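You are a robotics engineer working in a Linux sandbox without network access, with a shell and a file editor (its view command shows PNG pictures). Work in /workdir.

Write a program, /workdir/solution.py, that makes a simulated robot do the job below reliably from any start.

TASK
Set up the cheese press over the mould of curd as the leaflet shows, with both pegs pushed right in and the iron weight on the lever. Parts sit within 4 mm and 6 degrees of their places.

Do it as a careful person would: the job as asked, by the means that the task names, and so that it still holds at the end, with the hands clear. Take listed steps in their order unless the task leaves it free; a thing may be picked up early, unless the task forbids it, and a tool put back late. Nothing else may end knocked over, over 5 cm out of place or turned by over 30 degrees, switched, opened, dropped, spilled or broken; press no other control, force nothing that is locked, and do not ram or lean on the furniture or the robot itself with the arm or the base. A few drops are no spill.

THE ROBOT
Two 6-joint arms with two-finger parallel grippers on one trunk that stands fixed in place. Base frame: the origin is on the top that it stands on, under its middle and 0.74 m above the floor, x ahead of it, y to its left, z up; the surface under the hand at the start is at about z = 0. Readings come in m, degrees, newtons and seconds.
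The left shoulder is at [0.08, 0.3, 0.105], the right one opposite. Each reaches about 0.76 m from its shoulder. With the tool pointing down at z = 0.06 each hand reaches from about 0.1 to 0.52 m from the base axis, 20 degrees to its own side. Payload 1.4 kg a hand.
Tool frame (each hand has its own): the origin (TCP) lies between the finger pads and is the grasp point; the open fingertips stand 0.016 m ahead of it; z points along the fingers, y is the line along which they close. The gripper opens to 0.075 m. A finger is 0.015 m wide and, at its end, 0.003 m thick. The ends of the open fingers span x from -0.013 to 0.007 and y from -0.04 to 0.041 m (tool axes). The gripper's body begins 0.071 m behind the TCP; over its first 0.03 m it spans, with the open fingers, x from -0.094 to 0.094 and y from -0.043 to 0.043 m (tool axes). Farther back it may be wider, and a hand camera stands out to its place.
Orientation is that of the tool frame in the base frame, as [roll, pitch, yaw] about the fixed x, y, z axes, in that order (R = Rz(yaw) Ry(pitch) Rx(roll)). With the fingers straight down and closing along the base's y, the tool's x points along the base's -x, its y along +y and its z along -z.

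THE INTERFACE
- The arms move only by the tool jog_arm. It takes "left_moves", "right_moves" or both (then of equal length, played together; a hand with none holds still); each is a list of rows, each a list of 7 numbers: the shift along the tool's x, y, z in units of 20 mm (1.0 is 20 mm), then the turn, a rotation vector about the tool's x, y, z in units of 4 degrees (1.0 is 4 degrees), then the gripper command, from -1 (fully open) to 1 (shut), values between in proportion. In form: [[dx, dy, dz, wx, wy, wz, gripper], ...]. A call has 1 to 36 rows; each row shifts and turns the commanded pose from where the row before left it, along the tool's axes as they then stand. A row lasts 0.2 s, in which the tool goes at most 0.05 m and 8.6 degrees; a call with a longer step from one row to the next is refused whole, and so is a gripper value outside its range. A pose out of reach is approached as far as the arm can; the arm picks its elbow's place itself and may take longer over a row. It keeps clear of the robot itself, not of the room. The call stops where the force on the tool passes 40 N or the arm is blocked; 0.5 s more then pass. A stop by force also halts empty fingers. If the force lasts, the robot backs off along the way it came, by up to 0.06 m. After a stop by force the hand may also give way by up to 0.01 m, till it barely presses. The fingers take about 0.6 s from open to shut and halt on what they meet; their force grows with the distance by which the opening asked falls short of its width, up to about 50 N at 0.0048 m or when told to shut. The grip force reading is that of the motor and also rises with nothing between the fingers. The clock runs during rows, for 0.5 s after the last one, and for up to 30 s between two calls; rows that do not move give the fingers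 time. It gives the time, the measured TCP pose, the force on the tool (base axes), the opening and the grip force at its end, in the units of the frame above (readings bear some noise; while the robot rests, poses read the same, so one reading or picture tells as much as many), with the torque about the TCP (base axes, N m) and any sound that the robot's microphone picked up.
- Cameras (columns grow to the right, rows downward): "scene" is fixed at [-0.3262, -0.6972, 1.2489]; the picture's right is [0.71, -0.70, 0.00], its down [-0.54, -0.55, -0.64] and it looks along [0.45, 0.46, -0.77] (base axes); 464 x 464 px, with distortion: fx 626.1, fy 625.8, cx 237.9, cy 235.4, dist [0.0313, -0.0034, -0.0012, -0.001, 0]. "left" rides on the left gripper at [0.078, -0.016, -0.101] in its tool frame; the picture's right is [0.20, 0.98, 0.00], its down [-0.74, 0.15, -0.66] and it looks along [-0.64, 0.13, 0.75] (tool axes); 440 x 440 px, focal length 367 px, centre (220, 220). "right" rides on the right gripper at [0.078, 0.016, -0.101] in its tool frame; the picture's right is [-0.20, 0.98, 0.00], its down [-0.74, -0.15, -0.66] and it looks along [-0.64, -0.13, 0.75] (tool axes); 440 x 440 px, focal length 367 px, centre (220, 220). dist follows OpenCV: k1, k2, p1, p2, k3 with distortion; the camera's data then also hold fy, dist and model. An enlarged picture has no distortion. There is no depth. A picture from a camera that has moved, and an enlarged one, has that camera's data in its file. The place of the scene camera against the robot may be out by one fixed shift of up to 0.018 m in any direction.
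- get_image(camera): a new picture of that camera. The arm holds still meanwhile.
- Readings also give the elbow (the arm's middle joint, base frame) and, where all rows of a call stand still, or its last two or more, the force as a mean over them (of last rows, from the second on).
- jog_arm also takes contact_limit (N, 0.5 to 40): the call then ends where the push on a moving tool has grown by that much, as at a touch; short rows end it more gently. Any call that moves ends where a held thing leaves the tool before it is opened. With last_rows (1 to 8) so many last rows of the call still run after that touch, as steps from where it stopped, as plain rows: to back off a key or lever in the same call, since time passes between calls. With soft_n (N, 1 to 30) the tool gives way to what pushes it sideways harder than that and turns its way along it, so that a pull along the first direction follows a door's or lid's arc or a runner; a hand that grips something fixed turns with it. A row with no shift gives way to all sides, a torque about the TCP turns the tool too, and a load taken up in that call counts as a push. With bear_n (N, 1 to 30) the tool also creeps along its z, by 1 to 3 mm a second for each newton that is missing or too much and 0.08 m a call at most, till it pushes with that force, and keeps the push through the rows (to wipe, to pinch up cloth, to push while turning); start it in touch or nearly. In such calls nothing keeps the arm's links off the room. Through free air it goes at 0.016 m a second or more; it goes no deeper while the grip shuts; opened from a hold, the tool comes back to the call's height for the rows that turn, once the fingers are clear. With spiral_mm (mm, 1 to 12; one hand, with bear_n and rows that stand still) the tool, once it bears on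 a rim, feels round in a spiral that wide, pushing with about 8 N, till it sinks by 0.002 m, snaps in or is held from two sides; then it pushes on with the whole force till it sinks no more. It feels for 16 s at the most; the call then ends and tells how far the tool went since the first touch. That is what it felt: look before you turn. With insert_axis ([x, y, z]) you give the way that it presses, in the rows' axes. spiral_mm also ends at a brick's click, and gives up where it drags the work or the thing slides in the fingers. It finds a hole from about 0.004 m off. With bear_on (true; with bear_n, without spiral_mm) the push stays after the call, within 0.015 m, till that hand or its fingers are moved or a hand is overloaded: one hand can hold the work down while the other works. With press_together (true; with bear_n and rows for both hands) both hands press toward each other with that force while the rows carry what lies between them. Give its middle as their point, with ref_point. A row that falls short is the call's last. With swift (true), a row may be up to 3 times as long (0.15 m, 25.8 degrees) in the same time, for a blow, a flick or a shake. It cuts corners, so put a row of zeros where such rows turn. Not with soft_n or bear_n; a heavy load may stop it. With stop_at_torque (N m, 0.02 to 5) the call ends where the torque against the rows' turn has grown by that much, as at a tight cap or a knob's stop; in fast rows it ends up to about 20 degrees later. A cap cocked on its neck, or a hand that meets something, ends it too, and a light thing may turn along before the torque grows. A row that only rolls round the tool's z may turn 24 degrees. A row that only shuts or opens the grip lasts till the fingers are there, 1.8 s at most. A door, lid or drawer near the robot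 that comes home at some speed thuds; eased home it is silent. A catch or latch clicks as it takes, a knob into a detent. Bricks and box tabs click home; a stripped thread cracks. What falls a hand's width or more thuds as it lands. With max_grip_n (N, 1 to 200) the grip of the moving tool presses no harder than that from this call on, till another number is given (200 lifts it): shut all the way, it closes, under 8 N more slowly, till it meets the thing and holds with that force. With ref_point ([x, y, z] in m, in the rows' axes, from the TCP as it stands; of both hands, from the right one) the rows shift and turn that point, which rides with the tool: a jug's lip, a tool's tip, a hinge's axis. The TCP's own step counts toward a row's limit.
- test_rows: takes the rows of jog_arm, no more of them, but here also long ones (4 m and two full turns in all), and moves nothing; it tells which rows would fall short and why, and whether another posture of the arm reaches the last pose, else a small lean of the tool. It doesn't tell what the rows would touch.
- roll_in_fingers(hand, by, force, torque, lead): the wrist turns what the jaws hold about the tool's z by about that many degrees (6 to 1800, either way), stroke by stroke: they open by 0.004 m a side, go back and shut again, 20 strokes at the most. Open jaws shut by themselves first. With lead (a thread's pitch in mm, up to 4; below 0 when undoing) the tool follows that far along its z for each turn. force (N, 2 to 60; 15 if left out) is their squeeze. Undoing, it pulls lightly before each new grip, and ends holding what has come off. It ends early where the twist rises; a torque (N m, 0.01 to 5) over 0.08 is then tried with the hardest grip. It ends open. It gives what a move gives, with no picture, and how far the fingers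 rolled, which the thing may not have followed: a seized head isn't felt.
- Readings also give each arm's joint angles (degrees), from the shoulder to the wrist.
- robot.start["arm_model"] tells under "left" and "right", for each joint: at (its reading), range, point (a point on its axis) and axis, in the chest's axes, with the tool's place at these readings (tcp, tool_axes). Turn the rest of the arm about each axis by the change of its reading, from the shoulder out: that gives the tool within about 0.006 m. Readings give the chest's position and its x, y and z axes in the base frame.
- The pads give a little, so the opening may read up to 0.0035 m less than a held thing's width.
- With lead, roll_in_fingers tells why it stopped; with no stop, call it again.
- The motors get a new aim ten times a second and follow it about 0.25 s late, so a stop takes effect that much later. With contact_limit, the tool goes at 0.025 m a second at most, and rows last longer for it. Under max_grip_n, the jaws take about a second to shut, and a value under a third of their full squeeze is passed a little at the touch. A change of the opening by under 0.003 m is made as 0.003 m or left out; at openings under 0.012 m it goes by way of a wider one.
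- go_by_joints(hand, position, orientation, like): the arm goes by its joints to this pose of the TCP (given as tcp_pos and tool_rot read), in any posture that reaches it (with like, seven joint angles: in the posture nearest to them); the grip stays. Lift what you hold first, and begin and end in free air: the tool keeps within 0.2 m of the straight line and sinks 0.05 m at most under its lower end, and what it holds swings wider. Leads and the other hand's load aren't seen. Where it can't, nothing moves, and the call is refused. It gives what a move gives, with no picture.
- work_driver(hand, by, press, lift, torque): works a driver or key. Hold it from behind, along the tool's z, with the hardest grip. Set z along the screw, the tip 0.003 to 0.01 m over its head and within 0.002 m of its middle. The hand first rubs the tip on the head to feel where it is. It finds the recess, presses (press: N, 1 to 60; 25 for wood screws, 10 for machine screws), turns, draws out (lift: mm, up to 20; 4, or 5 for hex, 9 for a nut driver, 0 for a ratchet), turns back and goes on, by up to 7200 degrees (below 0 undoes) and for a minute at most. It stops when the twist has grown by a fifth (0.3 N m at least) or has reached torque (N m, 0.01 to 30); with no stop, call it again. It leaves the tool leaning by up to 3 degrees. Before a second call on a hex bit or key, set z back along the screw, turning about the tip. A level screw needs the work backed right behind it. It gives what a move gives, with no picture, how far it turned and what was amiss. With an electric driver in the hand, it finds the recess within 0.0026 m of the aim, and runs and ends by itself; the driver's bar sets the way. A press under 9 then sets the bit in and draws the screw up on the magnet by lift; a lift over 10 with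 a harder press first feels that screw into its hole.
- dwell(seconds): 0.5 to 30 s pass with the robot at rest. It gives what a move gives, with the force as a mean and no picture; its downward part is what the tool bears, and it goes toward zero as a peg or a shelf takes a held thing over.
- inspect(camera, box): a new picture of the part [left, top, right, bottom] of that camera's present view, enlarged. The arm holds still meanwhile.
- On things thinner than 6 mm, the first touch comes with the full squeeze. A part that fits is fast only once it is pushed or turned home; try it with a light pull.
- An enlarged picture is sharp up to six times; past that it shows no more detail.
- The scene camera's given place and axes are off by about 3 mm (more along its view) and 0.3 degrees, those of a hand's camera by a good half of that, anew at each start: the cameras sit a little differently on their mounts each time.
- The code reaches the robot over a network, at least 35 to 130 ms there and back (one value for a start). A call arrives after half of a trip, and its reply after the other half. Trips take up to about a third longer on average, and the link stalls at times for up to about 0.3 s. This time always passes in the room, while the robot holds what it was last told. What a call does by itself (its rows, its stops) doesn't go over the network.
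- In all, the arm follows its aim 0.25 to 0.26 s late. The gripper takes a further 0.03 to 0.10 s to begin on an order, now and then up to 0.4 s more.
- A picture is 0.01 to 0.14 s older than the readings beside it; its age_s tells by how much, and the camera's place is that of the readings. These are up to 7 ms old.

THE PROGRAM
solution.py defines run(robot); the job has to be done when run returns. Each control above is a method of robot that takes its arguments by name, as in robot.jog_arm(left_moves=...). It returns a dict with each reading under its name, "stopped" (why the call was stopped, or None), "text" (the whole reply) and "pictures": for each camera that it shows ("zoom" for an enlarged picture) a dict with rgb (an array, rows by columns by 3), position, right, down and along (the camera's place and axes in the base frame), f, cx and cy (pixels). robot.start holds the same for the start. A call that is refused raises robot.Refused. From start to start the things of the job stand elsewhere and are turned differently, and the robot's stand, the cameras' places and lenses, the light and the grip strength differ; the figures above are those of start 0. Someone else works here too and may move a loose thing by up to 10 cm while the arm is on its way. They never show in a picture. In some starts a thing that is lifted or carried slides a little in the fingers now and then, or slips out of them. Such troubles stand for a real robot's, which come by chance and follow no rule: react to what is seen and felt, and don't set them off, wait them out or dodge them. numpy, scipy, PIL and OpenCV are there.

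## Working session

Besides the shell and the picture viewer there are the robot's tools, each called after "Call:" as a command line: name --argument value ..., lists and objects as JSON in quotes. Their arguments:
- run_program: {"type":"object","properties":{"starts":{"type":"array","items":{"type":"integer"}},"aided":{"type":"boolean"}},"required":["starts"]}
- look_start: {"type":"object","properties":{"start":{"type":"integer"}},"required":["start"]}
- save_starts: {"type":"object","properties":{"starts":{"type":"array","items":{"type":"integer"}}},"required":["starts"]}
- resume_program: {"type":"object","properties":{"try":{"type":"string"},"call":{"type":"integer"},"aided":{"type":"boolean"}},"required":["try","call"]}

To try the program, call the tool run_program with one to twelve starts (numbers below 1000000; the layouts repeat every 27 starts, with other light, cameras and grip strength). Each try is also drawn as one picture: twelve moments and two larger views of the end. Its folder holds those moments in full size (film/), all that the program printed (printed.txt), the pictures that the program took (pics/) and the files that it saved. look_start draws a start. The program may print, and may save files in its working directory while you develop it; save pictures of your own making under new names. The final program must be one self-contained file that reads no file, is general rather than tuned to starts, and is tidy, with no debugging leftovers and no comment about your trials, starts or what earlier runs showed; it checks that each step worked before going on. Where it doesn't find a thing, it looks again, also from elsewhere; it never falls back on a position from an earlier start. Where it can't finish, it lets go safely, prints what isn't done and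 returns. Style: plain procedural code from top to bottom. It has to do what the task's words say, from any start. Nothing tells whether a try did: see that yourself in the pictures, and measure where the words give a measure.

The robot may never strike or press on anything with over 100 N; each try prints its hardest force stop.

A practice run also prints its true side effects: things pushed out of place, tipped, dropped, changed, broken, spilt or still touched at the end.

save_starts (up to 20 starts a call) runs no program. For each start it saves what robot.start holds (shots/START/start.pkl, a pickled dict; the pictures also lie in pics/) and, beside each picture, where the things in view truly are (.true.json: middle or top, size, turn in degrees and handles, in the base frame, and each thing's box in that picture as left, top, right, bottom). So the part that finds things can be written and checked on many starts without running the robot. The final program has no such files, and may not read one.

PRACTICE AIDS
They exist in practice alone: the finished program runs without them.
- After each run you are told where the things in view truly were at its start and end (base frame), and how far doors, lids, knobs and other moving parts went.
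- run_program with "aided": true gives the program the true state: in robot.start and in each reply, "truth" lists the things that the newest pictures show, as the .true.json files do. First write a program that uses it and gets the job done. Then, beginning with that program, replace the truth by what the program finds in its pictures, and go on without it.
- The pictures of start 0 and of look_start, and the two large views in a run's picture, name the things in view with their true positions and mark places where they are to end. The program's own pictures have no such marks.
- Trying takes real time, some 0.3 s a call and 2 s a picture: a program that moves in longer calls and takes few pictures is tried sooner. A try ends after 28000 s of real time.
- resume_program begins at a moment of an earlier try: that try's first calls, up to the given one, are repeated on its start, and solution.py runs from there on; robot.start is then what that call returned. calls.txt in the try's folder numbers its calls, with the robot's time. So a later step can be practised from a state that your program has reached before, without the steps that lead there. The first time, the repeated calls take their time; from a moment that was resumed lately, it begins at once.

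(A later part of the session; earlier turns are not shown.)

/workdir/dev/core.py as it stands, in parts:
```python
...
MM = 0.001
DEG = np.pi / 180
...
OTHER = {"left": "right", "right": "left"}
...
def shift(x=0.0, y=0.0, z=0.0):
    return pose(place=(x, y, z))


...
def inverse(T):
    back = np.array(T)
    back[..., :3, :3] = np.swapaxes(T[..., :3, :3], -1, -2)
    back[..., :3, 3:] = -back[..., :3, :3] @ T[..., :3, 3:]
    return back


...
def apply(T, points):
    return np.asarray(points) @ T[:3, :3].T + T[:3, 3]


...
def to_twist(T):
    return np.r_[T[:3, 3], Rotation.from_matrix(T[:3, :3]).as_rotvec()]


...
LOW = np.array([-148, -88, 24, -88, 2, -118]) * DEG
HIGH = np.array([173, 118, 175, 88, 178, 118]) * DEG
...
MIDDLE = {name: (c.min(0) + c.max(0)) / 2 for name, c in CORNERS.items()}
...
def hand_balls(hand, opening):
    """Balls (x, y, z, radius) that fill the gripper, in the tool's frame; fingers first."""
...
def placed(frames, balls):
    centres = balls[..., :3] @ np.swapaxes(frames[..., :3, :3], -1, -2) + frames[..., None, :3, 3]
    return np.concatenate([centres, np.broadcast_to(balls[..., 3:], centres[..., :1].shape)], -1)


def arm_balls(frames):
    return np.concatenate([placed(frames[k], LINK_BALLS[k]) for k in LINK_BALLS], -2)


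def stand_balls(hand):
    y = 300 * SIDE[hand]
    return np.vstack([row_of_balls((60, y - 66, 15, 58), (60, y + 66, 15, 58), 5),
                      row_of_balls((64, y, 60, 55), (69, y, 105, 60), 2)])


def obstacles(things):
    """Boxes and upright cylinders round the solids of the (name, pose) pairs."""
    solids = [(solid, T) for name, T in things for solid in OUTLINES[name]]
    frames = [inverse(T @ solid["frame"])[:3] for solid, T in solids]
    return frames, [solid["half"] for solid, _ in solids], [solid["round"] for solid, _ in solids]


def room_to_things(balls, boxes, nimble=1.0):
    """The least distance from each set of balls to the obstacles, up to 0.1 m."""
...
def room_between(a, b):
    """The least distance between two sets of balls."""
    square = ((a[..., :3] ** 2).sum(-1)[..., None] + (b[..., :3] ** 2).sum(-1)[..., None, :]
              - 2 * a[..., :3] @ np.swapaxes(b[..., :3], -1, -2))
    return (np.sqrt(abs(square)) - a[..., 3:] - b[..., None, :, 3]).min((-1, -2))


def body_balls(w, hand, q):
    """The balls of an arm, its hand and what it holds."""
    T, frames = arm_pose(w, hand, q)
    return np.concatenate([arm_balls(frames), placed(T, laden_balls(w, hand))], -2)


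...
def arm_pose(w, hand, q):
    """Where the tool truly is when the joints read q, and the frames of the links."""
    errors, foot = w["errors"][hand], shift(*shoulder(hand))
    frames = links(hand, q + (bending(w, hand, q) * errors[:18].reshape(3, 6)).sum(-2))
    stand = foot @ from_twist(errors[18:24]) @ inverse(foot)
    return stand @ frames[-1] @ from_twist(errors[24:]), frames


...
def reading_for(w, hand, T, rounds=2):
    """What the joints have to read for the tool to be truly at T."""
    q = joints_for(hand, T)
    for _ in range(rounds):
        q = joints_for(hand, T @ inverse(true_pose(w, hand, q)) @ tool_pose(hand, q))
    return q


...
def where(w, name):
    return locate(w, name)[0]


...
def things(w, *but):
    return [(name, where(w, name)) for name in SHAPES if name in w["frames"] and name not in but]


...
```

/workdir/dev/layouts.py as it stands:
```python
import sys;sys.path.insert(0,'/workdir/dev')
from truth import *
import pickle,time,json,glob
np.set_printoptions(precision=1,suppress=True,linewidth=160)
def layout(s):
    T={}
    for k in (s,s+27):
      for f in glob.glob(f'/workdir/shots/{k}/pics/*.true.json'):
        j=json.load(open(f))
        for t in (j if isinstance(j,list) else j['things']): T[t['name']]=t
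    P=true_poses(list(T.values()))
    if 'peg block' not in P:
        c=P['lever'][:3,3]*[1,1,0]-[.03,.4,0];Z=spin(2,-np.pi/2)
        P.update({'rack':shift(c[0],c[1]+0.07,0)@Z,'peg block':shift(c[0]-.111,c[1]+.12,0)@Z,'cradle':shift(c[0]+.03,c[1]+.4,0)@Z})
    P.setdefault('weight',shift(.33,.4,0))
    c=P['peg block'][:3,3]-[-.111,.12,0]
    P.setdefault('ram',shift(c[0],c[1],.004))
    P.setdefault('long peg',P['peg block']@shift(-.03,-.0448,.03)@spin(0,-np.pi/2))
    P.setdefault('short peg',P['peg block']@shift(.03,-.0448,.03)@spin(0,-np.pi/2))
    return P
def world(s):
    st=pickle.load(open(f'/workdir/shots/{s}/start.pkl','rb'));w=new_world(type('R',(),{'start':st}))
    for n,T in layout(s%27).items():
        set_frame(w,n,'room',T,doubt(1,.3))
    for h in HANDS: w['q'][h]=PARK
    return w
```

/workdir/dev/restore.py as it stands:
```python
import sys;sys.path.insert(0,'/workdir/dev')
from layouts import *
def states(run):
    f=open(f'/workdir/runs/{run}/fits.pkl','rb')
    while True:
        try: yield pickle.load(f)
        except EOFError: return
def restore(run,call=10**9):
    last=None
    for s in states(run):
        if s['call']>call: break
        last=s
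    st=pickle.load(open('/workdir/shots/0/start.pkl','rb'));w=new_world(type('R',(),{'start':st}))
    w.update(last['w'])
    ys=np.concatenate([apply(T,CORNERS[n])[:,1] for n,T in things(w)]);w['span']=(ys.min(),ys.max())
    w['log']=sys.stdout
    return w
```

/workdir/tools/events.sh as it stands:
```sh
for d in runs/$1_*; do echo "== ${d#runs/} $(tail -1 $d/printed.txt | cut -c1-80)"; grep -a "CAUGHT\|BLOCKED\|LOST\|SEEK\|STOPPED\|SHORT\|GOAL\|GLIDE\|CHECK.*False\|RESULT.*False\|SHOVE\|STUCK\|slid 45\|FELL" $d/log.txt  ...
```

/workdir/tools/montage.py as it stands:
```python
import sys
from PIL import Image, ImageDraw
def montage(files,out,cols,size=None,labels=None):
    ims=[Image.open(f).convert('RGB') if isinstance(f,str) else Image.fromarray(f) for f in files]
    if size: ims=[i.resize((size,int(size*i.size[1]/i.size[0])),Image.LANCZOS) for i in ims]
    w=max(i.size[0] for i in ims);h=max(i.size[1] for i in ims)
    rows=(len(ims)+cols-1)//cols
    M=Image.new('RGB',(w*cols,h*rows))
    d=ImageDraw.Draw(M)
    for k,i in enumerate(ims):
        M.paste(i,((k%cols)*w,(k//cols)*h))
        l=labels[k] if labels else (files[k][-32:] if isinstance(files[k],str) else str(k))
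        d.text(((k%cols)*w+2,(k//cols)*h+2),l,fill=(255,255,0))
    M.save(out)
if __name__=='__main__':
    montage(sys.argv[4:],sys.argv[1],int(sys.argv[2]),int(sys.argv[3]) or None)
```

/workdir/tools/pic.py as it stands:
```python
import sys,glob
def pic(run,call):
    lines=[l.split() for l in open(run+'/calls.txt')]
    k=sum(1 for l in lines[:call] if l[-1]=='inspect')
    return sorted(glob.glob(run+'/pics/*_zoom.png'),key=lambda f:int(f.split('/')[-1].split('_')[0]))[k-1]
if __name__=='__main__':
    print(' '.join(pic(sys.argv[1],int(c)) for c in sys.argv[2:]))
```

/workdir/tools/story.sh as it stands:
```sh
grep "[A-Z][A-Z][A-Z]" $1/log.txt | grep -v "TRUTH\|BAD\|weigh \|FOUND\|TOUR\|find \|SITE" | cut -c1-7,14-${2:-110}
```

Call:
run_program --starts '[5,9,16,19,20,23]' --aided true

```text
start 5: the program ran to its end; ended at 1700 s after 888 calls; force stops 0; side effects: none; picture: runs/026_start5/film.png
truly, at the start (base frame, m): cheese press base middle [0.374, -0.11, 0.027], turned -86.0 degrees; whey dish middle [0.189, -0.016, 0.009], turned 162.0 degrees; cheese mould middle [0.464, 0.148, 0.036], turned 150.0 degrees; round follower middle [0.246, 0.149, 0.019], turned -151.0 degrees; drilled post middle [0.206, -0.195, 0.119], turned -152.0 degrees; plain post middle [0.272, -0.57, 0.119], turned 114.0 degrees; guide rail middle [0.247, -0.487, 0.008], turned 168.0 degrees; square ram middle [0.458, -0.5, 0.047], turned -90.0 degrees; press lever middle [0.488, -0.1, 0.038], turned -90.0 degrees; iron weight middle [0.321, 0.245, 0.017], turned 170.0 degrees; long peg middle [0.332, -0.35, 0.03], turned -90.0 degrees; short peg middle [0.311, -0.41, 0.031], turned -90.0 degrees; leaflet middle [0.667, 0.089, 0.133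], turned -92.0 degrees
truly, at the end (base frame, m): cheese press base middle [0.374, -0.11, 0.027], turned -86.0 degrees; whey dish middle [0.371, -0.055, 0.055], turned 176.0 degrees; cheese mould middle [0.369, -0.054, 0.086], turned 124.0 degrees; round follower middle [0.368, -0.054, 0.117], turned 167.0 degrees; drilled post middle [0.365, 0.02, 0.136], turned -86.0 degrees; plain post middle [0.375, -0.13, 0.136], turned -86.0 degrees; guide rail middle [0.247, -0.487, 0.008], turned 168.0 degrees; square ram middle [0.458, -0.5, 0.047], turned -90.0 degrees; press lever middle [0.488, -0.1, 0.038], turned -90.0 degrees; long peg middle [0.332, -0.35, 0.03], turned -90.0 degrees; short peg middle [0.311, -0.41, 0.031], turned -90.0 degrees
Not done: long peg, rail, ram, lever, short peg, weight

start 9: the program ran to its end; ended at 1521 s after 1135 calls; force stops 0; side effects: none; picture: runs/026_start9/film.png
truly, at the start (base frame, m): cheese press base middle [0.247, -0.208, 0.027], turned -94.0 degrees; whey dish middle [0.289, 0.12, 0.009], turned -115.0 degrees; cheese mould middle [0.397, -0.042, 0.036], turned -24.0 degrees; round follower middle [0.385, 0.304, 0.019], turned -72.0 degrees; drilled post middle [0.658, -0.414, 0.119], turned -16.0 degrees; plain post middle [0.612, -0.571, 0.119], turned -12.0 degrees; guide rail middle [0.266, -0.602, 0.008], turned -174.0 degrees; square ram middle [0.458, -0.6, 0.047], turned -90.0 degrees; press lever middle [0.488, -0.2, 0.038], turned -90.0 degrees; iron weight middle [0.131, 0.158, 0.017], turned 9.0 degrees; long peg middle [0.332, -0.45, 0.03], turned -90.0 degrees; short peg middle [0.311, -0.51, 0.031], turned -90.0 degrees; leaflet middle [0.631, 0.08, 0.133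], turned -89.0 degrees
truly, at the end (base frame, m): cheese press base middle [0.194, -0.148, 0.027], turned -50.0 degrees; whey dish middle [0.159, -0.106, 0.055], turned -117.0 degrees; cheese mould middle [0.156, -0.106, 0.086], turned -50.0 degrees; round follower middle [0.156, -0.106, 0.117], turned -152.0 degrees; drilled post middle [0.111, -0.048, 0.137], turned 130.0 degrees; plain post middle [0.207, -0.163, 0.136], turned -51.0 degrees; guide rail middle [0.159, -0.105, 0.174], turned -50.0 degrees; square ram middle [0.159, -0.105, 0.179], turned -50.0 degrees; press lever middle [0.195, -0.149, 0.239], turned -51.0 degrees; iron weight middle [0.283, -0.256, 0.257], turned -110.0 degrees; long peg middle [0.091, -0.064, 0.031], turned -51.0 degrees; short peg middle [0.107, -0.052, 0.234], turned -50.0 degrees
The press is set up.

start 16: the program ran to its end; ended at 1758 s after 1259 calls; force stops 0; side effects: none; picture: runs/026_start16/film.png
truly, at the start (base frame, m): cheese press base middle [0.36, 0.149, 0.027], turned -94.0 degrees; whey dish middle [0.195, 0.294, 0.009], turned 115.0 degrees; cheese mould middle [0.339, 0.437, 0.036], turned -36.0 degrees; round follower middle [0.136, 0.468, 0.019], turned -17.0 degrees; drilled post middle [0.567, -0.25, 0.119], turned -90.0 degrees; plain post middle [0.6, 0.073, 0.119], turned -60.0 degrees; guide rail middle [0.148, 0.024, 0.008], turned 133.0 degrees; square ram middle [0.458, -0.25, 0.047], turned -90.0 degrees; press lever middle [0.488, 0.15, 0.038], turned -90.0 degrees; iron weight middle [0.443, 0.566, 0.017], turned -103.0 degrees; long peg middle [0.332, -0.1, 0.03], turned -90.0 degrees; short peg middle [0.311, -0.16, 0.031], turned -90.0 degrees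; leaflet middle [0.661, 0.405, 0.133], turned -87.0 degrees
truly, at the end (base frame, m): cheese press base middle [0.352, 0.144, 0.027], turned 76.0 degrees; cheese mould middle [0.338, 0.088, 0.086], turned -93.0 degrees; drilled post middle [0.322, 0.018, 0.137], turned -103.0 degrees; plain post middle [0.357, 0.163, 0.136], turned -103.0 degrees; guide rail middle [0.339, 0.091, 0.174], turned -103.0 degrees; press lever middle [0.352, 0.147, 0.239], turned 77.0 degrees; iron weight middle [0.384, 0.282, 0.257], turned -133.0 degrees; short peg middle [0.328, 0.017, 0.234], turned 75.0 degrees; leaflet middle [0.661, 0.405, 0.133], turned -87.0 degrees
The press is set up.

start 19: the program ran to its end; ended at 1696 s after 1279 calls; force stops 0; side effects: none; picture: runs/026_start19/film.png
truly, at the start (base frame, m): cheese press base middle [0.368, 0.041, 0.027], turned -92.0 degrees; whey dish middle [0.095, 0.137, 0.009], turned -164.0 degrees; cheese mould middle [0.42, 0.318, 0.036], turned -133.0 degrees; round follower middle [0.453, 0.465, 0.019], turned 19.0 degrees; drilled post middle [0.478, -0.427, 0.119], turned 123.0 degrees; plain post middle [0.613, -0.022, 0.119], turned -115.0 degrees; guide rail middle [0.267, -0.376, 0.008], turned -41.0 degrees; square ram middle [0.458, -0.35, 0.047], turned -90.0 degrees; press lever middle [0.488, 0.05, 0.038], turned -90.0 degrees; iron weight middle [0.318, 0.403, 0.017], turned -97.0 degrees; long peg middle [0.332, -0.2, 0.03], turned -90.0 degrees; short peg middle [0.311, -0.26, 0.031], turned -90.0 degrees; leaflet middle [0.651, 0.374, 0.133], turned -88.0 degrees
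truly, at the end (base frame, m): cheese press base middle [0.368, 0.041, 0.027], turned -92.0 degrees; whey dish middle [0.37, 0.097, 0.055], turned 2.0 degrees; cheese mould middle [0.368, 0.097, 0.086], turned -157.0 degrees; round follower middle [0.367, 0.097, 0.117], turned -13.0 degrees; drilled post middle [0.373, 0.17, 0.137], turned -92.0 degrees; plain post middle [0.367, 0.021, 0.136], turned -92.0 degrees; guide rail middle [0.37, 0.096, 0.174], turned -92.0 degrees; square ram middle [0.37, 0.096, 0.179], turned -92.0 degrees; press lever middle [0.368, 0.038, 0.239], turned -92.0 degrees; iron weight middle [0.363, -0.101, 0.257], turned 169.0 degrees; long peg middle [0.346, 0.172, 0.031], turned -92.0 degrees; short peg middle [0.367, 0.17, 0.234], turned -92.0 degrees
The press is set up.

start 20: the program ran to its end; ended at 1805 s after 1316 calls; force stops 0; side effects: none; picture: runs/026_start20/film.png
truly, at the start (base frame, m): cheese press base middle [0.351, -0.038, 0.027], turned -89.0 degrees; whey dish middle [0.085, 0.131, 0.009], turned 63.0 degrees; cheese mould middle [0.442, 0.222, 0.036], turned 150.0 degrees; round follower middle [0.245, 0.241, 0.019], turned -90.0 degrees; drilled post middle [0.401, -0.561, 0.119], turned -56.0 degrees; plain post middle [0.543, -0.265, 0.119], turned -162.0 degrees; guide rail middle [0.223, -0.505, 0.008], turned 80.0 degrees; square ram middle [0.458, -0.45, 0.047], turned -90.0 degrees; press lever middle [0.488, -0.05, 0.038], turned -90.0 degrees; iron weight middle [0.492, 0.329, 0.017], turned 68.0 degrees; long peg middle [0.332, -0.3, 0.03], turned -90.0 degrees; short peg middle [0.311, -0.36, 0.031], turned -90.0 degrees; leaflet middle [0.646, 0.203, 0.133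], turned -91.0 degrees
truly, at the end (base frame, m): cheese press base middle [0.351, -0.038, 0.027], turned -89.0 degrees; whey dish middle [0.349, 0.016, 0.055], turned 16.0 degrees; cheese mould middle [0.347, 0.015, 0.086], turned 116.0 degrees; round follower middle [0.347, 0.015, 0.117], turned -118.0 degrees; drilled post middle [0.348, 0.091, 0.137], turned 91.0 degrees; plain post middle [0.352, -0.058, 0.136], turned -89.0 degrees; guide rail middle [0.35, 0.016, 0.174], turned 91.0 degrees; square ram middle [0.35, 0.017, 0.179], turned -89.0 degrees; press lever middle [0.352, -0.041, 0.239], turned -89.0 degrees; iron weight middle [0.355, -0.18, 0.257], turned -17.0 degrees; short peg middle [0.342, 0.09, 0.234], turned 91.0 degrees
Not done: mould

start 23: the program ran to its end; ended at 2175 s after 1609 calls; force stops 0; side effects: none; picture: runs/026_start23/film.png
truly, at the start (base frame, m): cheese press base middle [0.353, -0.21, 0.027], turned -85.0 degrees; whey dish middle [0.216, 0.07, 0.009], turned -121.0 degrees; cheese mould middle [0.467, 0.07, 0.036], turned -130.0 degrees; round follower middle [0.334, 0.24, 0.019], turned -69.0 degrees; drilled post middle [0.589, -0.333, 0.119], turned 29.0 degrees; plain post middle [0.201, -0.603, 0.119], turned 110.0 degrees; guide rail middle [0.146, -0.438, 0.008], turned 90.0 degrees; square ram middle [0.458, -0.65, 0.047], turned -90.0 degrees; press lever middle [0.488, -0.25, 0.038], turned -90.0 degrees; long peg middle [0.332, -0.5, 0.03], turned -90.0 degrees; short peg middle [0.311, -0.56, 0.031], turned -90.0 degrees; leaflet middle [0.654, 0.058, 0.133], turned -92.0 degrees
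truly, at the end (base frame, m): cheese press base middle [0.354, -0.21, 0.027], turned -85.0 degrees; whey dish middle [0.348, -0.156, 0.055], turned -151.0 degrees; cheese mould middle [0.348, -0.155, 0.086], turned -172.0 degrees; round follower middle [0.349, -0.155, 0.117], turned -156.0 degrees; drilled post middle [0.343, -0.081, 0.137], turned 94.0 degrees; plain post middle [0.355, -0.23, 0.136], turned -86.0 degrees; guide rail middle [0.349, -0.155, 0.174], turned 95.0 degrees; square ram middle [0.349, -0.156, 0.179], turned -85.0 degrees; press lever middle [0.354, -0.213, 0.239], turned -85.0 degrees; iron weight middle [0.365, -0.351, 0.257], turned -140.0 degrees; long peg middle [0.317, -0.082, 0.031], turned -85.0 degrees; short peg middle [0.335, -0.082, 0.234], turned 94.0 degrees
The press is set up.
```

```bash
cd /workdir; sh tools/events.sh 026 75 16; sh tools/story.sh runs/026_start5 120 | sed -n '/long peg/,$p' | head -24; grep -a "CHECK" runs/026_start20/log.txt | cut -c14-
```

```text
== 026_start16 The press is set up.
 116.2 fit 112 right lever q0.83 s1.1 n598 slid 45; 160.2 fit 118 left lever q0.69 s1.8 n405 slid 45; 209.0 fit 158 left base q0.60 s0.5 n741 slid 45; 556.0 CAUGHT drilled post; 902.1 RESULT long peg [ -0. 0.5 -50.1 0.2 0.3 0.1] False;1325.3 BLOCKED True 4.06;
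== 026_start19 The press is set up.
 187.5 fit 200 left lever q0.78 s3.1 n726 slid 45; 203.3 fit 210 right lever q0.79 s2.0 n576 slid 45; 284.5 fit 247 right lever q0.77 s2.5 n840 slid 45; 570.5 fit 477 left lever q0.82 s2.0 n109 slid 45; 615.0 fit 510 right lever q0.70 s2.7 n312 slid 45; 666.7 fit 545 left lever q0.63 s1.6 n220 slid 45; 688.8 RESULT long peg [ -0.7 1.5 -51.2 1.7 0.6 -0.1] False; 830.9 fit 658 right lever q0.85 s2.6 n315 slid 45;
== 026_start20 Not done: mould
 266.6 fit 202 left lever q0.83 s0.8 n789 slid 45; 749.8 RESULT long peg [ 0.1 0.7 -50.4 1. -0.3 0. ] False; 822.7 STOPPED stopped in row 7 (right hand): the held thing left the; 822.7 LOST rail; 828.4 SEEK rail;1274.6 STUCK short peg;1277.1 STUCK short peg;1279.5 STUCK short peg;1282.0 STUCK short peg;1284.5 STUCK short peg;1447.5 BLOCKED True 4.32;1793.3 CHECK mould [ 1.5 -3.2 0.1 -0.2 -0. -0.1] False;
== 026_start23 The press is set up.
 467.4 SHORT right hand would fall short: row 5 (row 5: joint 4 at it; 467.4 SHORT right hand would fall short: row 7 (row 7: joint 4 at it; 467.4 SHORT right hand would fall short: row 7 (row 7: joint 4 at it; 467.4 SHORT right hand would fall short: row 7 (row 7: joint 4 at it; 842.4 BLOCKED False 1.14; 985.6 STOPPED stopped in row 13 (right hand): the held thing left th; 985.6 LOST ram; 991.2 SEEK ram;1122.6 BLOCKED True 11.9;1139.9 BLOCKED True 4.37;1764.8 CAUGHT short peg;1779.5 CAUGHT short peg;1799.2 CAUGHT short peg;1879.8 CAUGHT short peg;1911.6 CAUGHT short peg;1926.7 CAUGHT short peg;
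== 026_start5 Not done: long peg, rail, ram, lever, short peg, weight
 560.8 CAUGHT plain post; 594.4 CAUGHT plain post; 673.4 BLOCKED True 9.57; 715.2 BLOCKED True 8.02; 760.2 BLOCKED True 8.76; 805.2 BLOCKED True 8.0; 848.6 BLOCKED True 7.85; 893.2 BLOCKED True 6.49; 935.0 BLOCKED True 6.28; 977.0 BLOCKED True 7.89;1021.0 BLOCKED True 8.58;1064.6 BLOCKED True 6.52;1109.1 BLOCKED True 8.58;1150.8 BLOCKED True 8.76;1193.3 BLOCKED True 7.38;1234.2 BLOCKED True 8.86;
== 026_start9 The press is set up.
 106.4 fit 108 scene lever q0.76 s2.4 n198 slid 45; 226.7 fit 173 left dish q0.89 s0.5 n861 slid 45; 770.3 RESULT long peg [ 0.2 1.3 -50.8 1.3 0. -0. ] False;1367.0 BLOCKED True 4.27;1460.0 GOAL not free right [nan nan nan nan nan nan];
 620.7 ROUTE long peg 0.66 0.05 0.05
 620.7 TAKE long peg left [ -7.7  -7.7 -13.8] [ 0.3 -0.7 -0.7] 1
 673.4 BLOCKED True 9.57
 677.1 ROUTE long peg 0.54 0.05 0.05
 677.1 TAKE long peg left [ -7.7  -7.7 -13.8] [ 0.3 -0.7 -0.7] 1
 715.2 BLOCKED True 8.02
 718.8 ROUTE long peg 0.53 0.05 0.05
 718.8 TAKE long peg left [ -7.7  -7.7 -13.8] [ 0.3 -0.7 -0.7] 1
 760.2 BLOCKED True 8.76
 763.6 ROUTE long peg 0.52 0.05 0.05
 763.6 TAKE long peg left [ -7.7  -7.7 -13.8] [ 0.3 -0.7 -0.7] 1
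 805.2 BLOCKED True 8.0
 808.8 ROUTE long peg 0.58 0.05 0.05
 808.8 TAKE long peg left [ -7.7  -7.7 -13.8] [ 0.3 -0.7 -0.7] 1
 848.6 BLOCKED True 7.85
 852.0 ROUTE long peg 0.61 0.05 0.05
 852.0 TAKE long peg left [ -7.7  -7.7 -13.8] [ 0.3 -0.7 -0.7] 1
 893.2 BLOCKED True 6.49
 896.8 ROUTE long peg 0.64 0.05 0.05
 896.8 TAKE long peg left [ -7.7  -7.7 -13.8] [ 0.3 -0.7 -0.7] 1
 935.0 BLOCKED True 6.28
 938.6 ROUTE long peg 0.63 0.05 0.05
 938.6 TAKE long peg left [ -7.7  -7.7 -13.8] [ 0.3 -0.7 -0.7] 1
 977.0 BLOCKED True 7.89
CHECK dish [ 0.2 -0.9 -0.2 -0.2 -0.1  0.1] True
CHECK mould [ 1.5 -3.2  0.1 -0.2 -0.  -0.1] False
CHECK follower [ 0.1 -0.2  0.1 -0.1  0.1 -0.2] True
CHECK drilled post [-0.2  0.1  0.9 -0.2  0.3 -0.1] True
CHECK plain post [-0.  -0.1  0.1 -0.2 -0.  -0.7] True
CHECK long peg [-0.3 -0.1  1.6 -0.   0.3 -0. ] True
CHECK rail [-0.4 -0.4  0.6  0.1  0.3 -0.2] True
CHECK ram [-0.7 -0.  -0.9  0.1  0.4 -0.1] True
CHECK lever [-0.2  0.3 -2.7  0.2  1.7  0. ] True
CHECK short peg [ 0.  -0.4  1.5  0.2  0.2 -0. ] True
CHECK weight [-0.4  0.1 -0.1 -0.2  0.3  0.3] True
```

```bash
cd /workdir; awk '$1>=660 && $1<=716' runs/026_start5/log.txt | grep -a -v " fit " | cut -c1-130; for f in runs/02[56]_*; do echo $f $(grep -a "RESULT mould\|CHECK mould" $f/log.txt | cut -c14-); done; awk '/PUT IN mould/,/RESULT mould/' runs/026_start20/log.txt | grep -a -v "fit .* \(rack\|lever\|cradle\|peg\|ram\|post\|rail\|weight\|follower\)" | cut -c1-120
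```

```text
 665.5   270 arrived left [ 0.   1.  -0.8  0.5 -0.3  0.2]
 668.9   270 at grasp 0.45 [ 1.   0.1  1.2 -0.1  0.1 -0.2] [-0.5  0.6 -0.4]
 671.2   270 at grasp 0.2 [-0.5  1.3  0.3 -0.2  0.2 -0. ] [-0.6  0.7  0.1]
 673.4   270 at grasp 0 [ 4.6  1.4 -8.2  1.5  1.3  0.1] [ 3.6 -9.7 -4.4]
 673.4   270 BLOCKED True 9.57
 677.1   305 ROUTE long peg 0.54 0.05 0.05
 677.1   305 TAKE long peg left [ -7.7  -7.7 -13.8] [ 0.3 -0.7 -0.7] 1
 677.1   305 path left 0.04 2
 708.5   305 arrived left [ 0.1  0.2 -0.3  0.6 -0.3  0.3]
 711.7   306 at grasp 0.45 [ 1.8 -0.7  0.4  0.   0.2  0. ] [-0.2 -0.2 -0.8]
 713.2   306 at grasp 0.2 [-0.3 -0.  -0.3 -0.1  0.1  0.1] [-0.2  0.2 -0.7]
 715.2   306 at grasp 0 [ 4.5 -0.7 -6.6  1.4  1.4 -0.2] [ 3.3 -9.1 -4.6]
 715.2   306 BLOCKED True 8.02
runs/025_start0 RESULT mould [-0. 0.3 0. -0. 0. 0.2] True CHECK mould [ 0.3 0.1 0.1 -0. 0. 0.4] True
runs/025_start10 RESULT mould [-0.1 0.1 0.1 -0.1 -0.1 -0.1] True CHECK mould [-0.4 -0.1 0. -0.2 -0. -0.2] True
runs/025_start13 RESULT mould [ 1. -1.1 0.1 -0. -0.1 -0.2] True CHECK mould [ 0.6 -1.4 0.2 -0.1 0. -0.4] True
runs/025_start33 RESULT mould [-0.3 -0.6 0.7 -0.1 -0.1 0.2] True CHECK mould [-0.4 -0.5 0.3 -0.1 -0. 0.7] True
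runs/025_start5 RESULT mould [ 1.1 -0.2 0.5 0. -0.1 -0.4] True CHECK mould [ 1. -0.4 0. -0.1 -0.1 -0.7] True
runs/025_start9 RESULT mould [ 2.4 -0.4 0.2 -0.1 -0.1 -0.3] True CHECK mould [ 2.9 -0.9 0.2 0. 0.1 -0.1] True
runs/026_start16 RESULT mould [-2.4 0.3 0. -0.1 0. -0.5] True CHECK mould [-2.2 0.4 0. 0. 0. -0.5] True
runs/026_start19 RESULT mould [-0.2 -2.1 -0.1 -0. 0.1 0.2] True CHECK mould [-0.4 -2.7 0.3 -0.1 0. 0.5] True
runs/026_start20 RESULT mould [ 1.5 -2.2 -0.5 0. -0. 0.1] True CHECK mould [ 1.5 -3.2 0.1 -0.2 -0. -0.1] False
runs/026_start23 RESULT mould [ 0. -1. -0.6 -0.1 0.1 -0. ] True CHECK mould [ 0.9 -1.1 0. -0.2 -0. 0.6] True
runs/026_start5 RESULT mould [-1.1 -0.8 0.2 -0.1 -0. -0.1] True CHECK mould [-1.3 -1.4 0.1 -0.2 -0. 0.4] True
runs/026_start9 RESULT mould [ 0.1 -0. -0. 0. -0.1 0.2] True CHECK mould [-1.4 -2.4 0.1 -0. -0.1 1.4] True
 311.7   256 PUT IN mould left [ 0.3 -0.2 -0.9] [40.3 16.7 86.4 53.4 89.8  2.2]
 311.7   257 path left 0.04 4
 317.2   257 arrived left [ 0.2  0.5 -0.4  0.1  0.1 -0.2]
 317.2   257    fit 251 scene base q0.64 s0.3 n345 
 317.2   258    fit 252 left dish q0.89 s1.2 n186 
 317.2   258    fit 252 left mould q0.71 s0.8 n1734 
 319.6   258 line up mould [24.5  1.5] 1.24
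 319.6   259 watch right ['dish', 'mould'] 40 1.24 [0.7 0.7 0.8]
 319.6   259 path right 0.04 2
 326.7   259 arrived right [ 0.2  0.4 -0.8  1.   0.1 -0.7]
 326.7   259    fit 256 right base q0.68 s1.6 n1188 
 326.7   259    fit 256 right mould q0.77 s1.7 n855 
 326.7   259    fit 256 right dish q0.91 s0.7 n417 
 326.7   259    fit 257 right dish q0.90 s0.9 n954 
 326.7   259    fit 257 right mould q0.79 s0.5 n1368 
 330.6   259    fit 262 right dish q0.90 s0.9 n931 
 330.6   259    fit 262 right mould q0.79 s2.0 n1588 
 330.6   259 line up mould [17.5  0.9] 0.6
 330.6   261 watch right ['dish', 'mould'] 40 0.6 [0.5 0.5 0.5]
 330.6   261 path right 0.04 2
 333.9   261 arrived right [ 0.5 -0.5 -0.  -0.1  0.7  0.6]
 333.9   261    fit 265 right base q0.72 s0.6 n1194 
 333.9   261    fit 265 right mould q0.73 s0.6 n978 
 333.9   261    fit 265 right dish q0.91 s0.8 n403 
 333.9   261    fit 266 right dish q0.90 s0.7 n976 
 333.9   261    fit 266 right mould q0.73 s0.4 n1842 
 335.4   261    fit 268 right dish q0.89 s0.6 n972 
 335.4   261    fit 268 right mould q0.73 s0.6 n1848 
 335.4   261 line up mould [18.9  0.2] 0.45
 335.4   261 drive [18.9  0.2] -5.0 [-0.9  1.4  5. ] 0.2
 336.8   261 drive [14.5  0.8] -3.7 [-0.5  0.7  3.7] 0.4
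 338.0   261 drive [10.7  1.9] -1.8 [-0.1  0.3  1.8] 0.5
 339.1   261 drive [5.3 0.9] -0.8 [-0.   0.2  0.8] 0.2
 339.1   261    fit 272 right dish q0.90 s0.9 n994 
 339.1   262    fit 272 right mould q0.73 s0.6 n1776 
 339.1   262 drive [5.3 0.7] -0.8 [-0.   0.2  0.8] 0.1
 340.5   262 drive [-1.3  0.8] -0.7 [-0.2 -0.   0.7] 0.1
 340.5   262    fit 274 right dish q0.91 s0.6 n985 
 340.5   262    fit 274 right mould q0.70 s0.6 n1578 
 340.5   262    fit 275 right mould q0.69 s0.3 n2028 
 340.5   262 driven [-1.   0.8]
 346.4   262    fit 279 left base q0.82 s0.9 n297 
 346.4   262    fit 279 left mould q0.65 s2.0 n2298 
 346.4   262    fit 280 right base q0.65 s1.9 n696 
 346.4   262    fit 280 right mould q0.68 s1.1 n2340 
 346.4   262    fit 281 scene base q0.70 s1.2 n624 
 346.4   262 RESULT mould [ 1.5 -2.2 -0.5  0.  -0.   0.1] True
```

```bash
cd /workdir; python3 - <<'EOF'
import sys;sys.path.insert(0,'/workdir/dev')
from restore import *
np.set_printoptions(precision=1,suppress=True)
prev=None
for s in states('026_start19'):
    if s['name']=='lever' and s['call']<660:
        T=s['w']['frames']['lever'][1]
        x=T[:3,3]*1000
        if prev is not None and np.linalg.norm(x-prev)>3: print(s['call'],s['camera'],prev,x)
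        prev=x
print(prev)
EOF
F=runs/026_start19/fits; python3 tools/montage.py v/a.png 4 400 $F/0200.png $F/0210.png $F/0247.png $F/0510.png
```

```text
204 left [496.2  59.4  -6.5] [501.9  47.9  -6.1]
214 right [500.5  49.4  -5.5] [501.3  64.6  -5.4]
265 scene [501.3  64.3  -5.2] [495.4  62.5  -5.1]
503 scene [495.7  57.8  -2.1] [499.9  50.1  -2. ]
527 scene [501.7  49.9  -1.9] [505.4  61.8  -1.6]
572 scene [505.1  61.1  -1.3] [501.6  56.   -1.2]
[501.6  56.2  -0.8]
```

View /workdir/v/a.png

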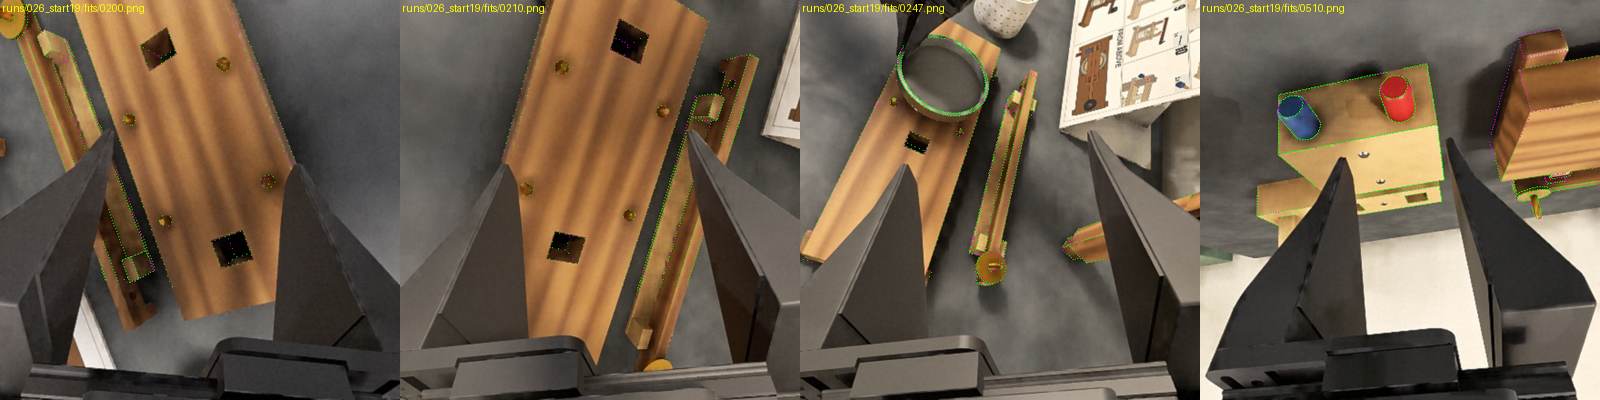

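```bash
cd /workdir; for s in 19 16 20 23; do echo == $s; grep -a FOUND runs/026_start$s/log.txt | cut -c19- | sed 's/ [0-9]\.[0-9][0-9] ok//' | tr '\n' ';'; echo; done; cat > /tmp/cal.py <<'EOF'
import sys;sys.path.insert(0,'/workdir/dev')
from restore import *
import layouts
np.set_printoptions(precision=0,suppress=True)
run=sys.argv[1];k=int(run.split('start')[1])%27
W=layouts.world(k)
for call in map(int,sys.argv[2:]):
    w=restore(run,call)
    print(call,' '.join('%s%s'%(n[:7],(apply(where(w,n),MIDDLE[n])-apply(where(W,n),MIDDLE[n]))*1000) for n in ('base','lever','cradle','rack','peg block','weight','leaflet') if n in w['frames']), 'scene',where(w,'scene')[:3,3]*1000)
EOF
python3 /tmp/cal.py 026_start19 190 260 400 520 700
```

```text
== 19
 base 8mm 0d; mould 8mm 3d; leaflet 18mm 0d; drilled post 9mm 1d; plain post 10mm 0d; peg block 8mm 0d; rack 8mm 0d; lever 19mm 0d; cradle 8mm 0d; rail 8mm 0d; dish 7mm 1d; follower 8mm 3d; weight 8mm 7d; ram 9mm 0d; long peg 8mm 0d; short peg 8mm 6d;
== 16
 base 10mm 0d; mould 10mm 7d; leaflet 14mm 0d; drilled post 9mm 1d; plain post 9mm 0d; peg block 10mm 0d; rack 9mm 0d; lever 25mm 0d; cradle 10mm 0d; rail 9mm 0d; dish 10mm 3d; follower 10mm 5d; weight 10mm 1d; ram 9mm 0d; long peg 10mm 0d; short peg 9mm 6d;
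== 20
 base 6mm 1d; mould 7mm 2d; leaflet 21mm 0d; drilled post 9mm 0d; plain post 8mm 1d; peg block 7mm 1d; rack 7mm 0d; lever 14mm 0d; cradle 7mm 0d; rail 6mm 1d; dish 4mm 3d; follower 5mm 0d; weight 6mm 6d; ram 7mm 1d; long peg 6mm 1d; short peg 7mm 6d;
== 23
 base 12mm 0d; mould 11mm 6d; leaflet 13mm 0d; drilled post 11mm 1d; plain post 12mm 0d; peg block 13mm 0d; rack 12mm 0d; lever 14mm 0d; cradle 12mm 0d; rail 12mm 0d; dish 10mm 2d; follower 10mm 3d; weight 11mm 5d; ram 12mm 0d; long peg 12mm 0d; short peg 12mm 6d;Traceback (most recent call last):
  File "/tmp/cal.py", line 8, in <module>
    w=restore(run,call)
  File "/workdir/dev/restore.py", line 14, in restore
    w.update(last['w'])
             ~~~~^^^^^
TypeError: 'NoneType' object is not subscriptable
```

```bash
cd /workdir; awk '$1>=1260 && $1<=1300' runs/026_start20/log.txt | grep -a -v " fit " | cut -c14-120;  awk '$1>=1735 && $1<=1800' runs/026_start23/log.txt | grep -a -v " fit [0-9]\|path\|arrived" | cut -c1-7,14-120 | head -60
```

```text
arrived left [-0.7  0.6 -0.2 -0.1 -0.7 -0.6]
at grasp 0.45 [-2.1  1.3  0.2 -0.6 -0.2  0.2] [ 1.4 -2.  -1.7]
at grasp 0.2 [ 1.6  0.1 -0.4  0.3  0.1  0.1] [ 1.5 -1.9 -1.4]
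at grasp 0 [-0.2 -0.9 -0.  -0.1  0.3  0. ] [ 0.2 -0.5 -1. ]
closed 16.6 60.1
lift [ 0.6  0.7  0.8 -0.6  0.4 -0.2] [-3.9  7.6  1.7] 16.6
lift [ 1.8 -1.2 -0.2  0.3  0.5  0.5] [-3.5  8.   2.4] 16.6
lift [18.7 -1.1  2.9  0.2  0.5  0.5] [-7.8 14.7  7.3] 16.6
STUCK short peg
lift [ 6.8 -2.2  1.8  0.9  0.3 -0.2] [-4.8  7.4  5.2] 16.6
STUCK short peg
lift [ 4.2  0.1  3.4 -0.4  0.3  0.4] [-6.9 12.4  6.6] 16.6
STUCK short peg
lift [ 9.6 -2.3  0.9  0.6 -0.   0.3] [-4.   5.4  5. ] 16.6
STUCK short peg
lift [12.3 -0.   1.4  0.2  0.4  0.2] [-4.2  6.3  4.9] 16.6
STUCK short peg
ROUTE short peg 0.27 0 0
TAKE short peg right [  7.4  -7.4 -24.5] [ 0.4  0.7 -0.6] 0
path left 0.04 None
path left 0.02 5
1738.5 at grasp 0.45 [ 0.5 -0.2 -0.5  0.1 -0.1 -0.5] [3.4 1.7 1.6]
1740.0 at grasp 0.2 [-0.5  1.6  0.3  0.2 -0.   0.2] [4.8 2.8 1.7]
1743.5 at grasp 0 [-0.1 -1.3  0.8 -0.1  0.2  0.1] [-1.6 -1.3  1. ]
1745.7 closed 21.8 51.7
1746.8 LEVEL [-0.6 -0.7  6. ] [ 0.1  4.8 -0.1] [-0.2 -0.3  0.5]
1750.5 LEVEL [-0.2 -0.8 -0.5] [-0.  -0.2  0.2] [-0.8 -0.5  1.1]
1752.0 line up short peg [47.   1.4] 0.56
1755.6 line up short peg [42.   1.3] 0.69
1759.1 line up short peg [41.8  1.1] 0.72
1761.0 line up short peg [41.4  0.4] 0.72
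1761.0 drive [41.4  0.4] -2.4 [-2.8  4.5  0.1] 0.1
1762.4 drive [35.9  2.2] 2.8 [ 3.1 -4.4  0.3] 0.3
1763.6 drive [30.4  1. ] 2.0 [ 2.2 -3.2  0.4] 0.2
1764.8 drive [25.9  0.3] 3.5 [ 3.9 -5.4  0.7] 0.2
1764.8 CAUGHT short peg
1769.2 line up short peg [50.4  0.7] 0.82
1772.9 line up short peg [43.6  0.9] 0.81
1772.9 LEVEL [ 0.2 -0.7  0.4] [ 0.1 -0.2  0.2] [-0.3 -0.1  1.1]
1774.6 line up short peg [46.7  1. ] 0.64
1778.1 line up short peg [41.9  0.7] 0.7
1778.1 drive [41.9  0.7] 0.4 [ 0.4 -0.3  0.3] 0.4
1779.5 drive [36.8  0.9] 3.5 [ 3.9 -5.3  0.4] 0.3
1779.5 CAUGHT short peg
1783.4 line up short peg [50.1  1.2] 0.82
1786.8 line up short peg [44.7  1. ] 0.8
1790.3 line up short peg [42.5  0.5] 0.79
1790.3    fit BAD 1276 left lever q0.30 s1.8 n112 
1790.3 LEVEL [ 0.5 -0.6  0.5] [ 0.2 -0.3  0.2] [0.3 0.3 1.2]
1792.3 line up short peg [46.2  2.2] 0.65
1794.2 line up short peg [42.7  0.3] 0.68
1794.2 drive [42.7  0.3] 2.1 [ 2.3 -2.9  0.4] 0.3
1795.6 drive [36.4  1. ] 2.0 [ 2.3 -3.2  0.5] 0.3
1796.8 drive [31.5  1.4] 2.1 [ 2.4 -3.2  0.4] 0.2
1798.0 drive [26.3  0.7] 2.8 [ 3.2 -4.5  0.5] 0.1
1799.2 drive [22.3  0.5] 3.8 [ 4.2 -5.6  0.6] 0.2
1799.2 CAUGHT short peg
```

```bash
cd /workdir; grep -n "lever" dev/truth.py | head; cat > /tmp/near.py <<'EOF'
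import sys;sys.path.insert(0,'/workdir/dev')
from restore import *
np.set_printoptions(precision=0,suppress=True)
run,call,hand=sys.argv[1],int(sys.argv[2]),sys.argv[3]
off=np.array(eval(sys.argv[4]))*MM   # tool-frame shift from the pose at that call
w=restore(run,call)
T=where(w,hand)@shift(*off); q=reading_for(w,hand,T)
print('q',q/DEG,'LOW',LOW/DEG,'HIGH',HIGH/DEG, 'T',T[:3,3]*1000)
hb=hand_balls(hand,w['width'][hand]); ab=arm_balls(arm_pose(w,hand,q)[1])
B=np.vstack([placed(T,hb),ab]); L=np.vstack([hb,ab*0])
out=[]
for n,P in things(w):
    d=room_to_things(B[:,None],obstacles([(n,P)]))
    for k in np.argsort(d)[:2]: out.append((round(d[k]*1000,1),n,int(k),L[k]*1000))
d=B[:,2]-B[:,3];k=d.argmin();out.append((round(d[k]*1000,1),'table',k,L[k]*1000))
for o in sorted(out,key=lambda o:o[0])[:7]: print(o)
print('other arm',room_between(B,body_balls(w,OTHER[hand],w['q'][OTHER[hand]]))*1000,'stand',room_between(B,stand_balls(OTHER[hand]))*1000)
EOF
awk '$1>=708 && $1<=716' runs/026_start5/log.txt | grep -a "fit" | tail -3;  awk '$1>=1262 && $1<=1290' runs/026_start20/log.txt | grep -a "fit" | head -3; python3 -c "
import sys;sys.path.insert(0,'/workdir/dev')
from layouts import *
for k in (19,21): print(where(world(k),'lever')[:3]*[1,1,1,1000])"
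```

```text
2:NAMES={'cheese press base':'base','whey dish':'dish','cheese mould':'mould','round follower':'follower','drilled post':'drilled post','plain post':'plain post','guide rail':'rail','square ram':'ram','press lever':'lever','iron weight':'weight','long peg':'long peg','short peg':'short peg','leaflet':'leaflet'}
 708.5   305    fit 520 left long peg q0.80 s1.1 n90 
 708.5   306    fit 521 left long peg q0.81 s0.6 n171 
 711.7   306    fit 524 left long peg q0.79 s1.3 n168 
1263.6   429    fit 973 left short peg q0.73 s1.9 n120 
[[  0.    1.    0.  488. ]
 [ -1.    0.    0.   50.2]
 [  0.    0.    1.    7.4]]
[[   0.1   -1.     0.   556. ]
 [   1.     0.1    0.  -159.2]
 [   0.     0.     1.    -4.6]]
```

```bash
cd /workdir; python3 /tmp/near.py 026_start5 524 left "(0,0,0)"; python3 - <<'EOF'
import sys;sys.path.insert(0,'/workdir/dev')
from restore import *
np.set_printoptions(precision=1,suppress=True)
for run in ('025_start13','025_start0','025_start33','026_start16','026_start19','026_start23','026_start9'):
    a=None
    for s in states(run):
        F=s['w']['frames']
        if F['lever'][0]!='room': break
        b=to_twist(inverse(F['cradle'][1])@F['lever'][1])/np.repeat([MM,DEG],3)
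        a=b if a is None else a
    print(run,a,b)
EOF
grep -n "lever" bak/src_1710/p8b_search.py | head; ls bak
```

```text
q [  75.   54.   59.   17.   97. -100.] LOW [-148.  -88.   24.  -88.    2. -118.] HIGH [173. 118. 175.  88. 178. 118.] T [ 308. -319.   59.]
(np.float64(14.2), 'peg block', 1, array([  0., -22.,  12.,   4.]))
(np.float64(18.6), 'peg block', 0, array([ 0., 22., 12.,  4.]))
(np.float64(24.4), 'long peg', 0, array([ 0., 22., 12.,  4.]))
(np.float64(25.3), 'long peg', 1, array([  0., -22.,  12.,   4.]))
(np.float64(28.9), 'base', 7, array([  1., -25., -10.,   6.]))
(np.float64(29.5), 'base', 3, array([  2., -24.,   2.,   5.]))
(np.float64(30.8), 'table', np.int64(1), array([  0., -22.,  12.,   4.]))
other arm 82.01368504972491 stand 55.225876924479905
025_start13 [-0.   2.7  0.7  0.2 -0.8 -0.4] [-0.1  0.   4.9  0.1  0.1 -0. ]
025_start0 [ 1.3  5.8 -6.5  0.2 -0.2 -0.1] [-0.7  0.5  4.8  0.2 -0.1 -0.1]
025_start33 [  -9.6   -4.3   -7.7   -0.1   -0.2 -180. ] [  -0.3   -0.5    5.2    0.    -1.1 -180. ]
026_start16 [ 2.4  9.9 -8.   0.1 -0.3  0.3] [-0.4  0.6  4.7  0.2  0.   0.1]
026_start19 [-0.3  4.9 -7.7  0.1 -0.1 -0. ] [-3.7  0.6  1.4 -0.1 -0.4 -0. ]
026_start23 [ 5.2  2.3 -0.4  0.1 -0.4 -0.3] [-0.6  0.2  5.3  0.2 -0.1  0. ]
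026_start9 [ 6.6 11.9 -5.6 -0.  -0.4 -0.4] [-0.6  0.5  4.7  0.7  0.   0. ]
13:SEARCH_ORDER = ("base", "mould", "leaflet", *POSTS, "peg block", "rack", "lever", "cradle", "rail",
20:RIVALS = {"base": np.pi, "lever": np.pi, "drilled post": np.pi / 2, "plain post": np.pi / 2}
30:    elif name == "lever":
35:    if name == "lever":
191:    if name == "cradle" and "lever" in w["frames"]:
192:        lever = where(w, "lever")
193:        heading = spin(2, np.arctan2(lever[1, 0], lever[0, 0]))
194:        places = [("room", shift(*lever[:2, 3]) @ heading, doubt((8, 1, 0.5), (0.2, 0.2, 1)))]
195:    elif name == "lever" and "cradle" in w["frames"]:
src_1045
src_1140
src_1200
src_1300
src_1500
src_1520
src_1600
src_1710
src_1930
```

```bash
cd /workdir; python3 /tmp/near.py 026_start5 524 left "(-13.5,-.7,19.2)"; python3 - <<'EOF'
import sys;sys.path.insert(0,'/workdir/dev')
from restore import *
np.set_printoptions(precision=1,suppress=True)
for run in ('025_start13','025_start0','025_start33','026_start16','026_start23','026_start9'):
    for s in states(run):
        F=s['w']['frames']
        if F['lever'][0]!='room': break
        b=[(n,round((inverse(F['base'][1])@F[n][1])[2,3]*1000,1)) for n in ('lever','cradle','rack','peg block','weight')]
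    print(run,*['%s %.1f'%x for x in b])
EOF
python3 tools/pic.py runs/026_start5 524 525 526 527 528 529 530 531; sed -n '524,532p' runs/026_start5/calls.txt | cut -c1-100
```

```text
q [  76.   59.   53.   18.   98. -100.] LOW [-148.  -88.   24.  -88.    2. -118.] HIGH [173. 118. 175.  88. 178. 118.] T [ 302. -334.   42.]
(np.float64(2.6), 'peg block', 1, array([  0., -22.,  12.,   4.]))
(np.float64(4.5), 'peg block', 0, array([ 0., 22., 12.,  4.]))
(np.float64(9.3), 'long peg', 0, array([ 0., 22., 12.,  4.]))
(np.float64(12.0), 'long peg', 1, array([  0., -22.,  12.,   4.]))
(np.float64(14.4), 'table', np.int64(1), array([  0., -22.,  12.,   4.]))
(np.float64(37.0), 'base', 7, array([  1., -25., -10.,   6.]))
(np.float64(38.0), 'base', 13, array([ -1., -27., -24.,   8.]))
other arm 70.6966394968896 stand 48.73545303681495
025_start13 lever 6.1 cradle 1.3 rack 0.2 peg block 0.6 weight -0.1
025_start0 lever 6.5 cradle 1.7 rack 1.3 peg block 0.9 weight -0.0
025_start33 lever 6.4 cradle 1.2 rack 0.3 peg block 0.8 weight 0.4
026_start16 lever 6.6 cradle 1.9 rack 0.5 peg block 0.7 weight 0.2
026_start23 lever 5.9 cradle 0.5 rack -0.0 peg block 0.2 weight -0.3
026_start9 lever 5.8 cradle 1.1 rack 0.5 peg block 0.5 weight -0.4
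runs/026_start5/pics/569_zoom.png runs/026_start5/pics/569_zoom.png runs/026_start5/pics/569_zoom.png runs/026_start5/pics/569_zoom.png runs/026_start5/pics/569_zoom.png runs/026_start5/pics/569_zoom.png runs/026_start5/pics/575_zoom.png runs/026_start5/pics/576_zoom.png
524 711.8 s inspect
525 713.2 s jog_arm
526 714.4 s jog_arm
527 715.2 s jog_arm
528 716.4 s jog_arm
529 718.8 s jog_arm
530 718.9 s inspect
531 719.1 s inspect
532 749.2 s test_rows
```

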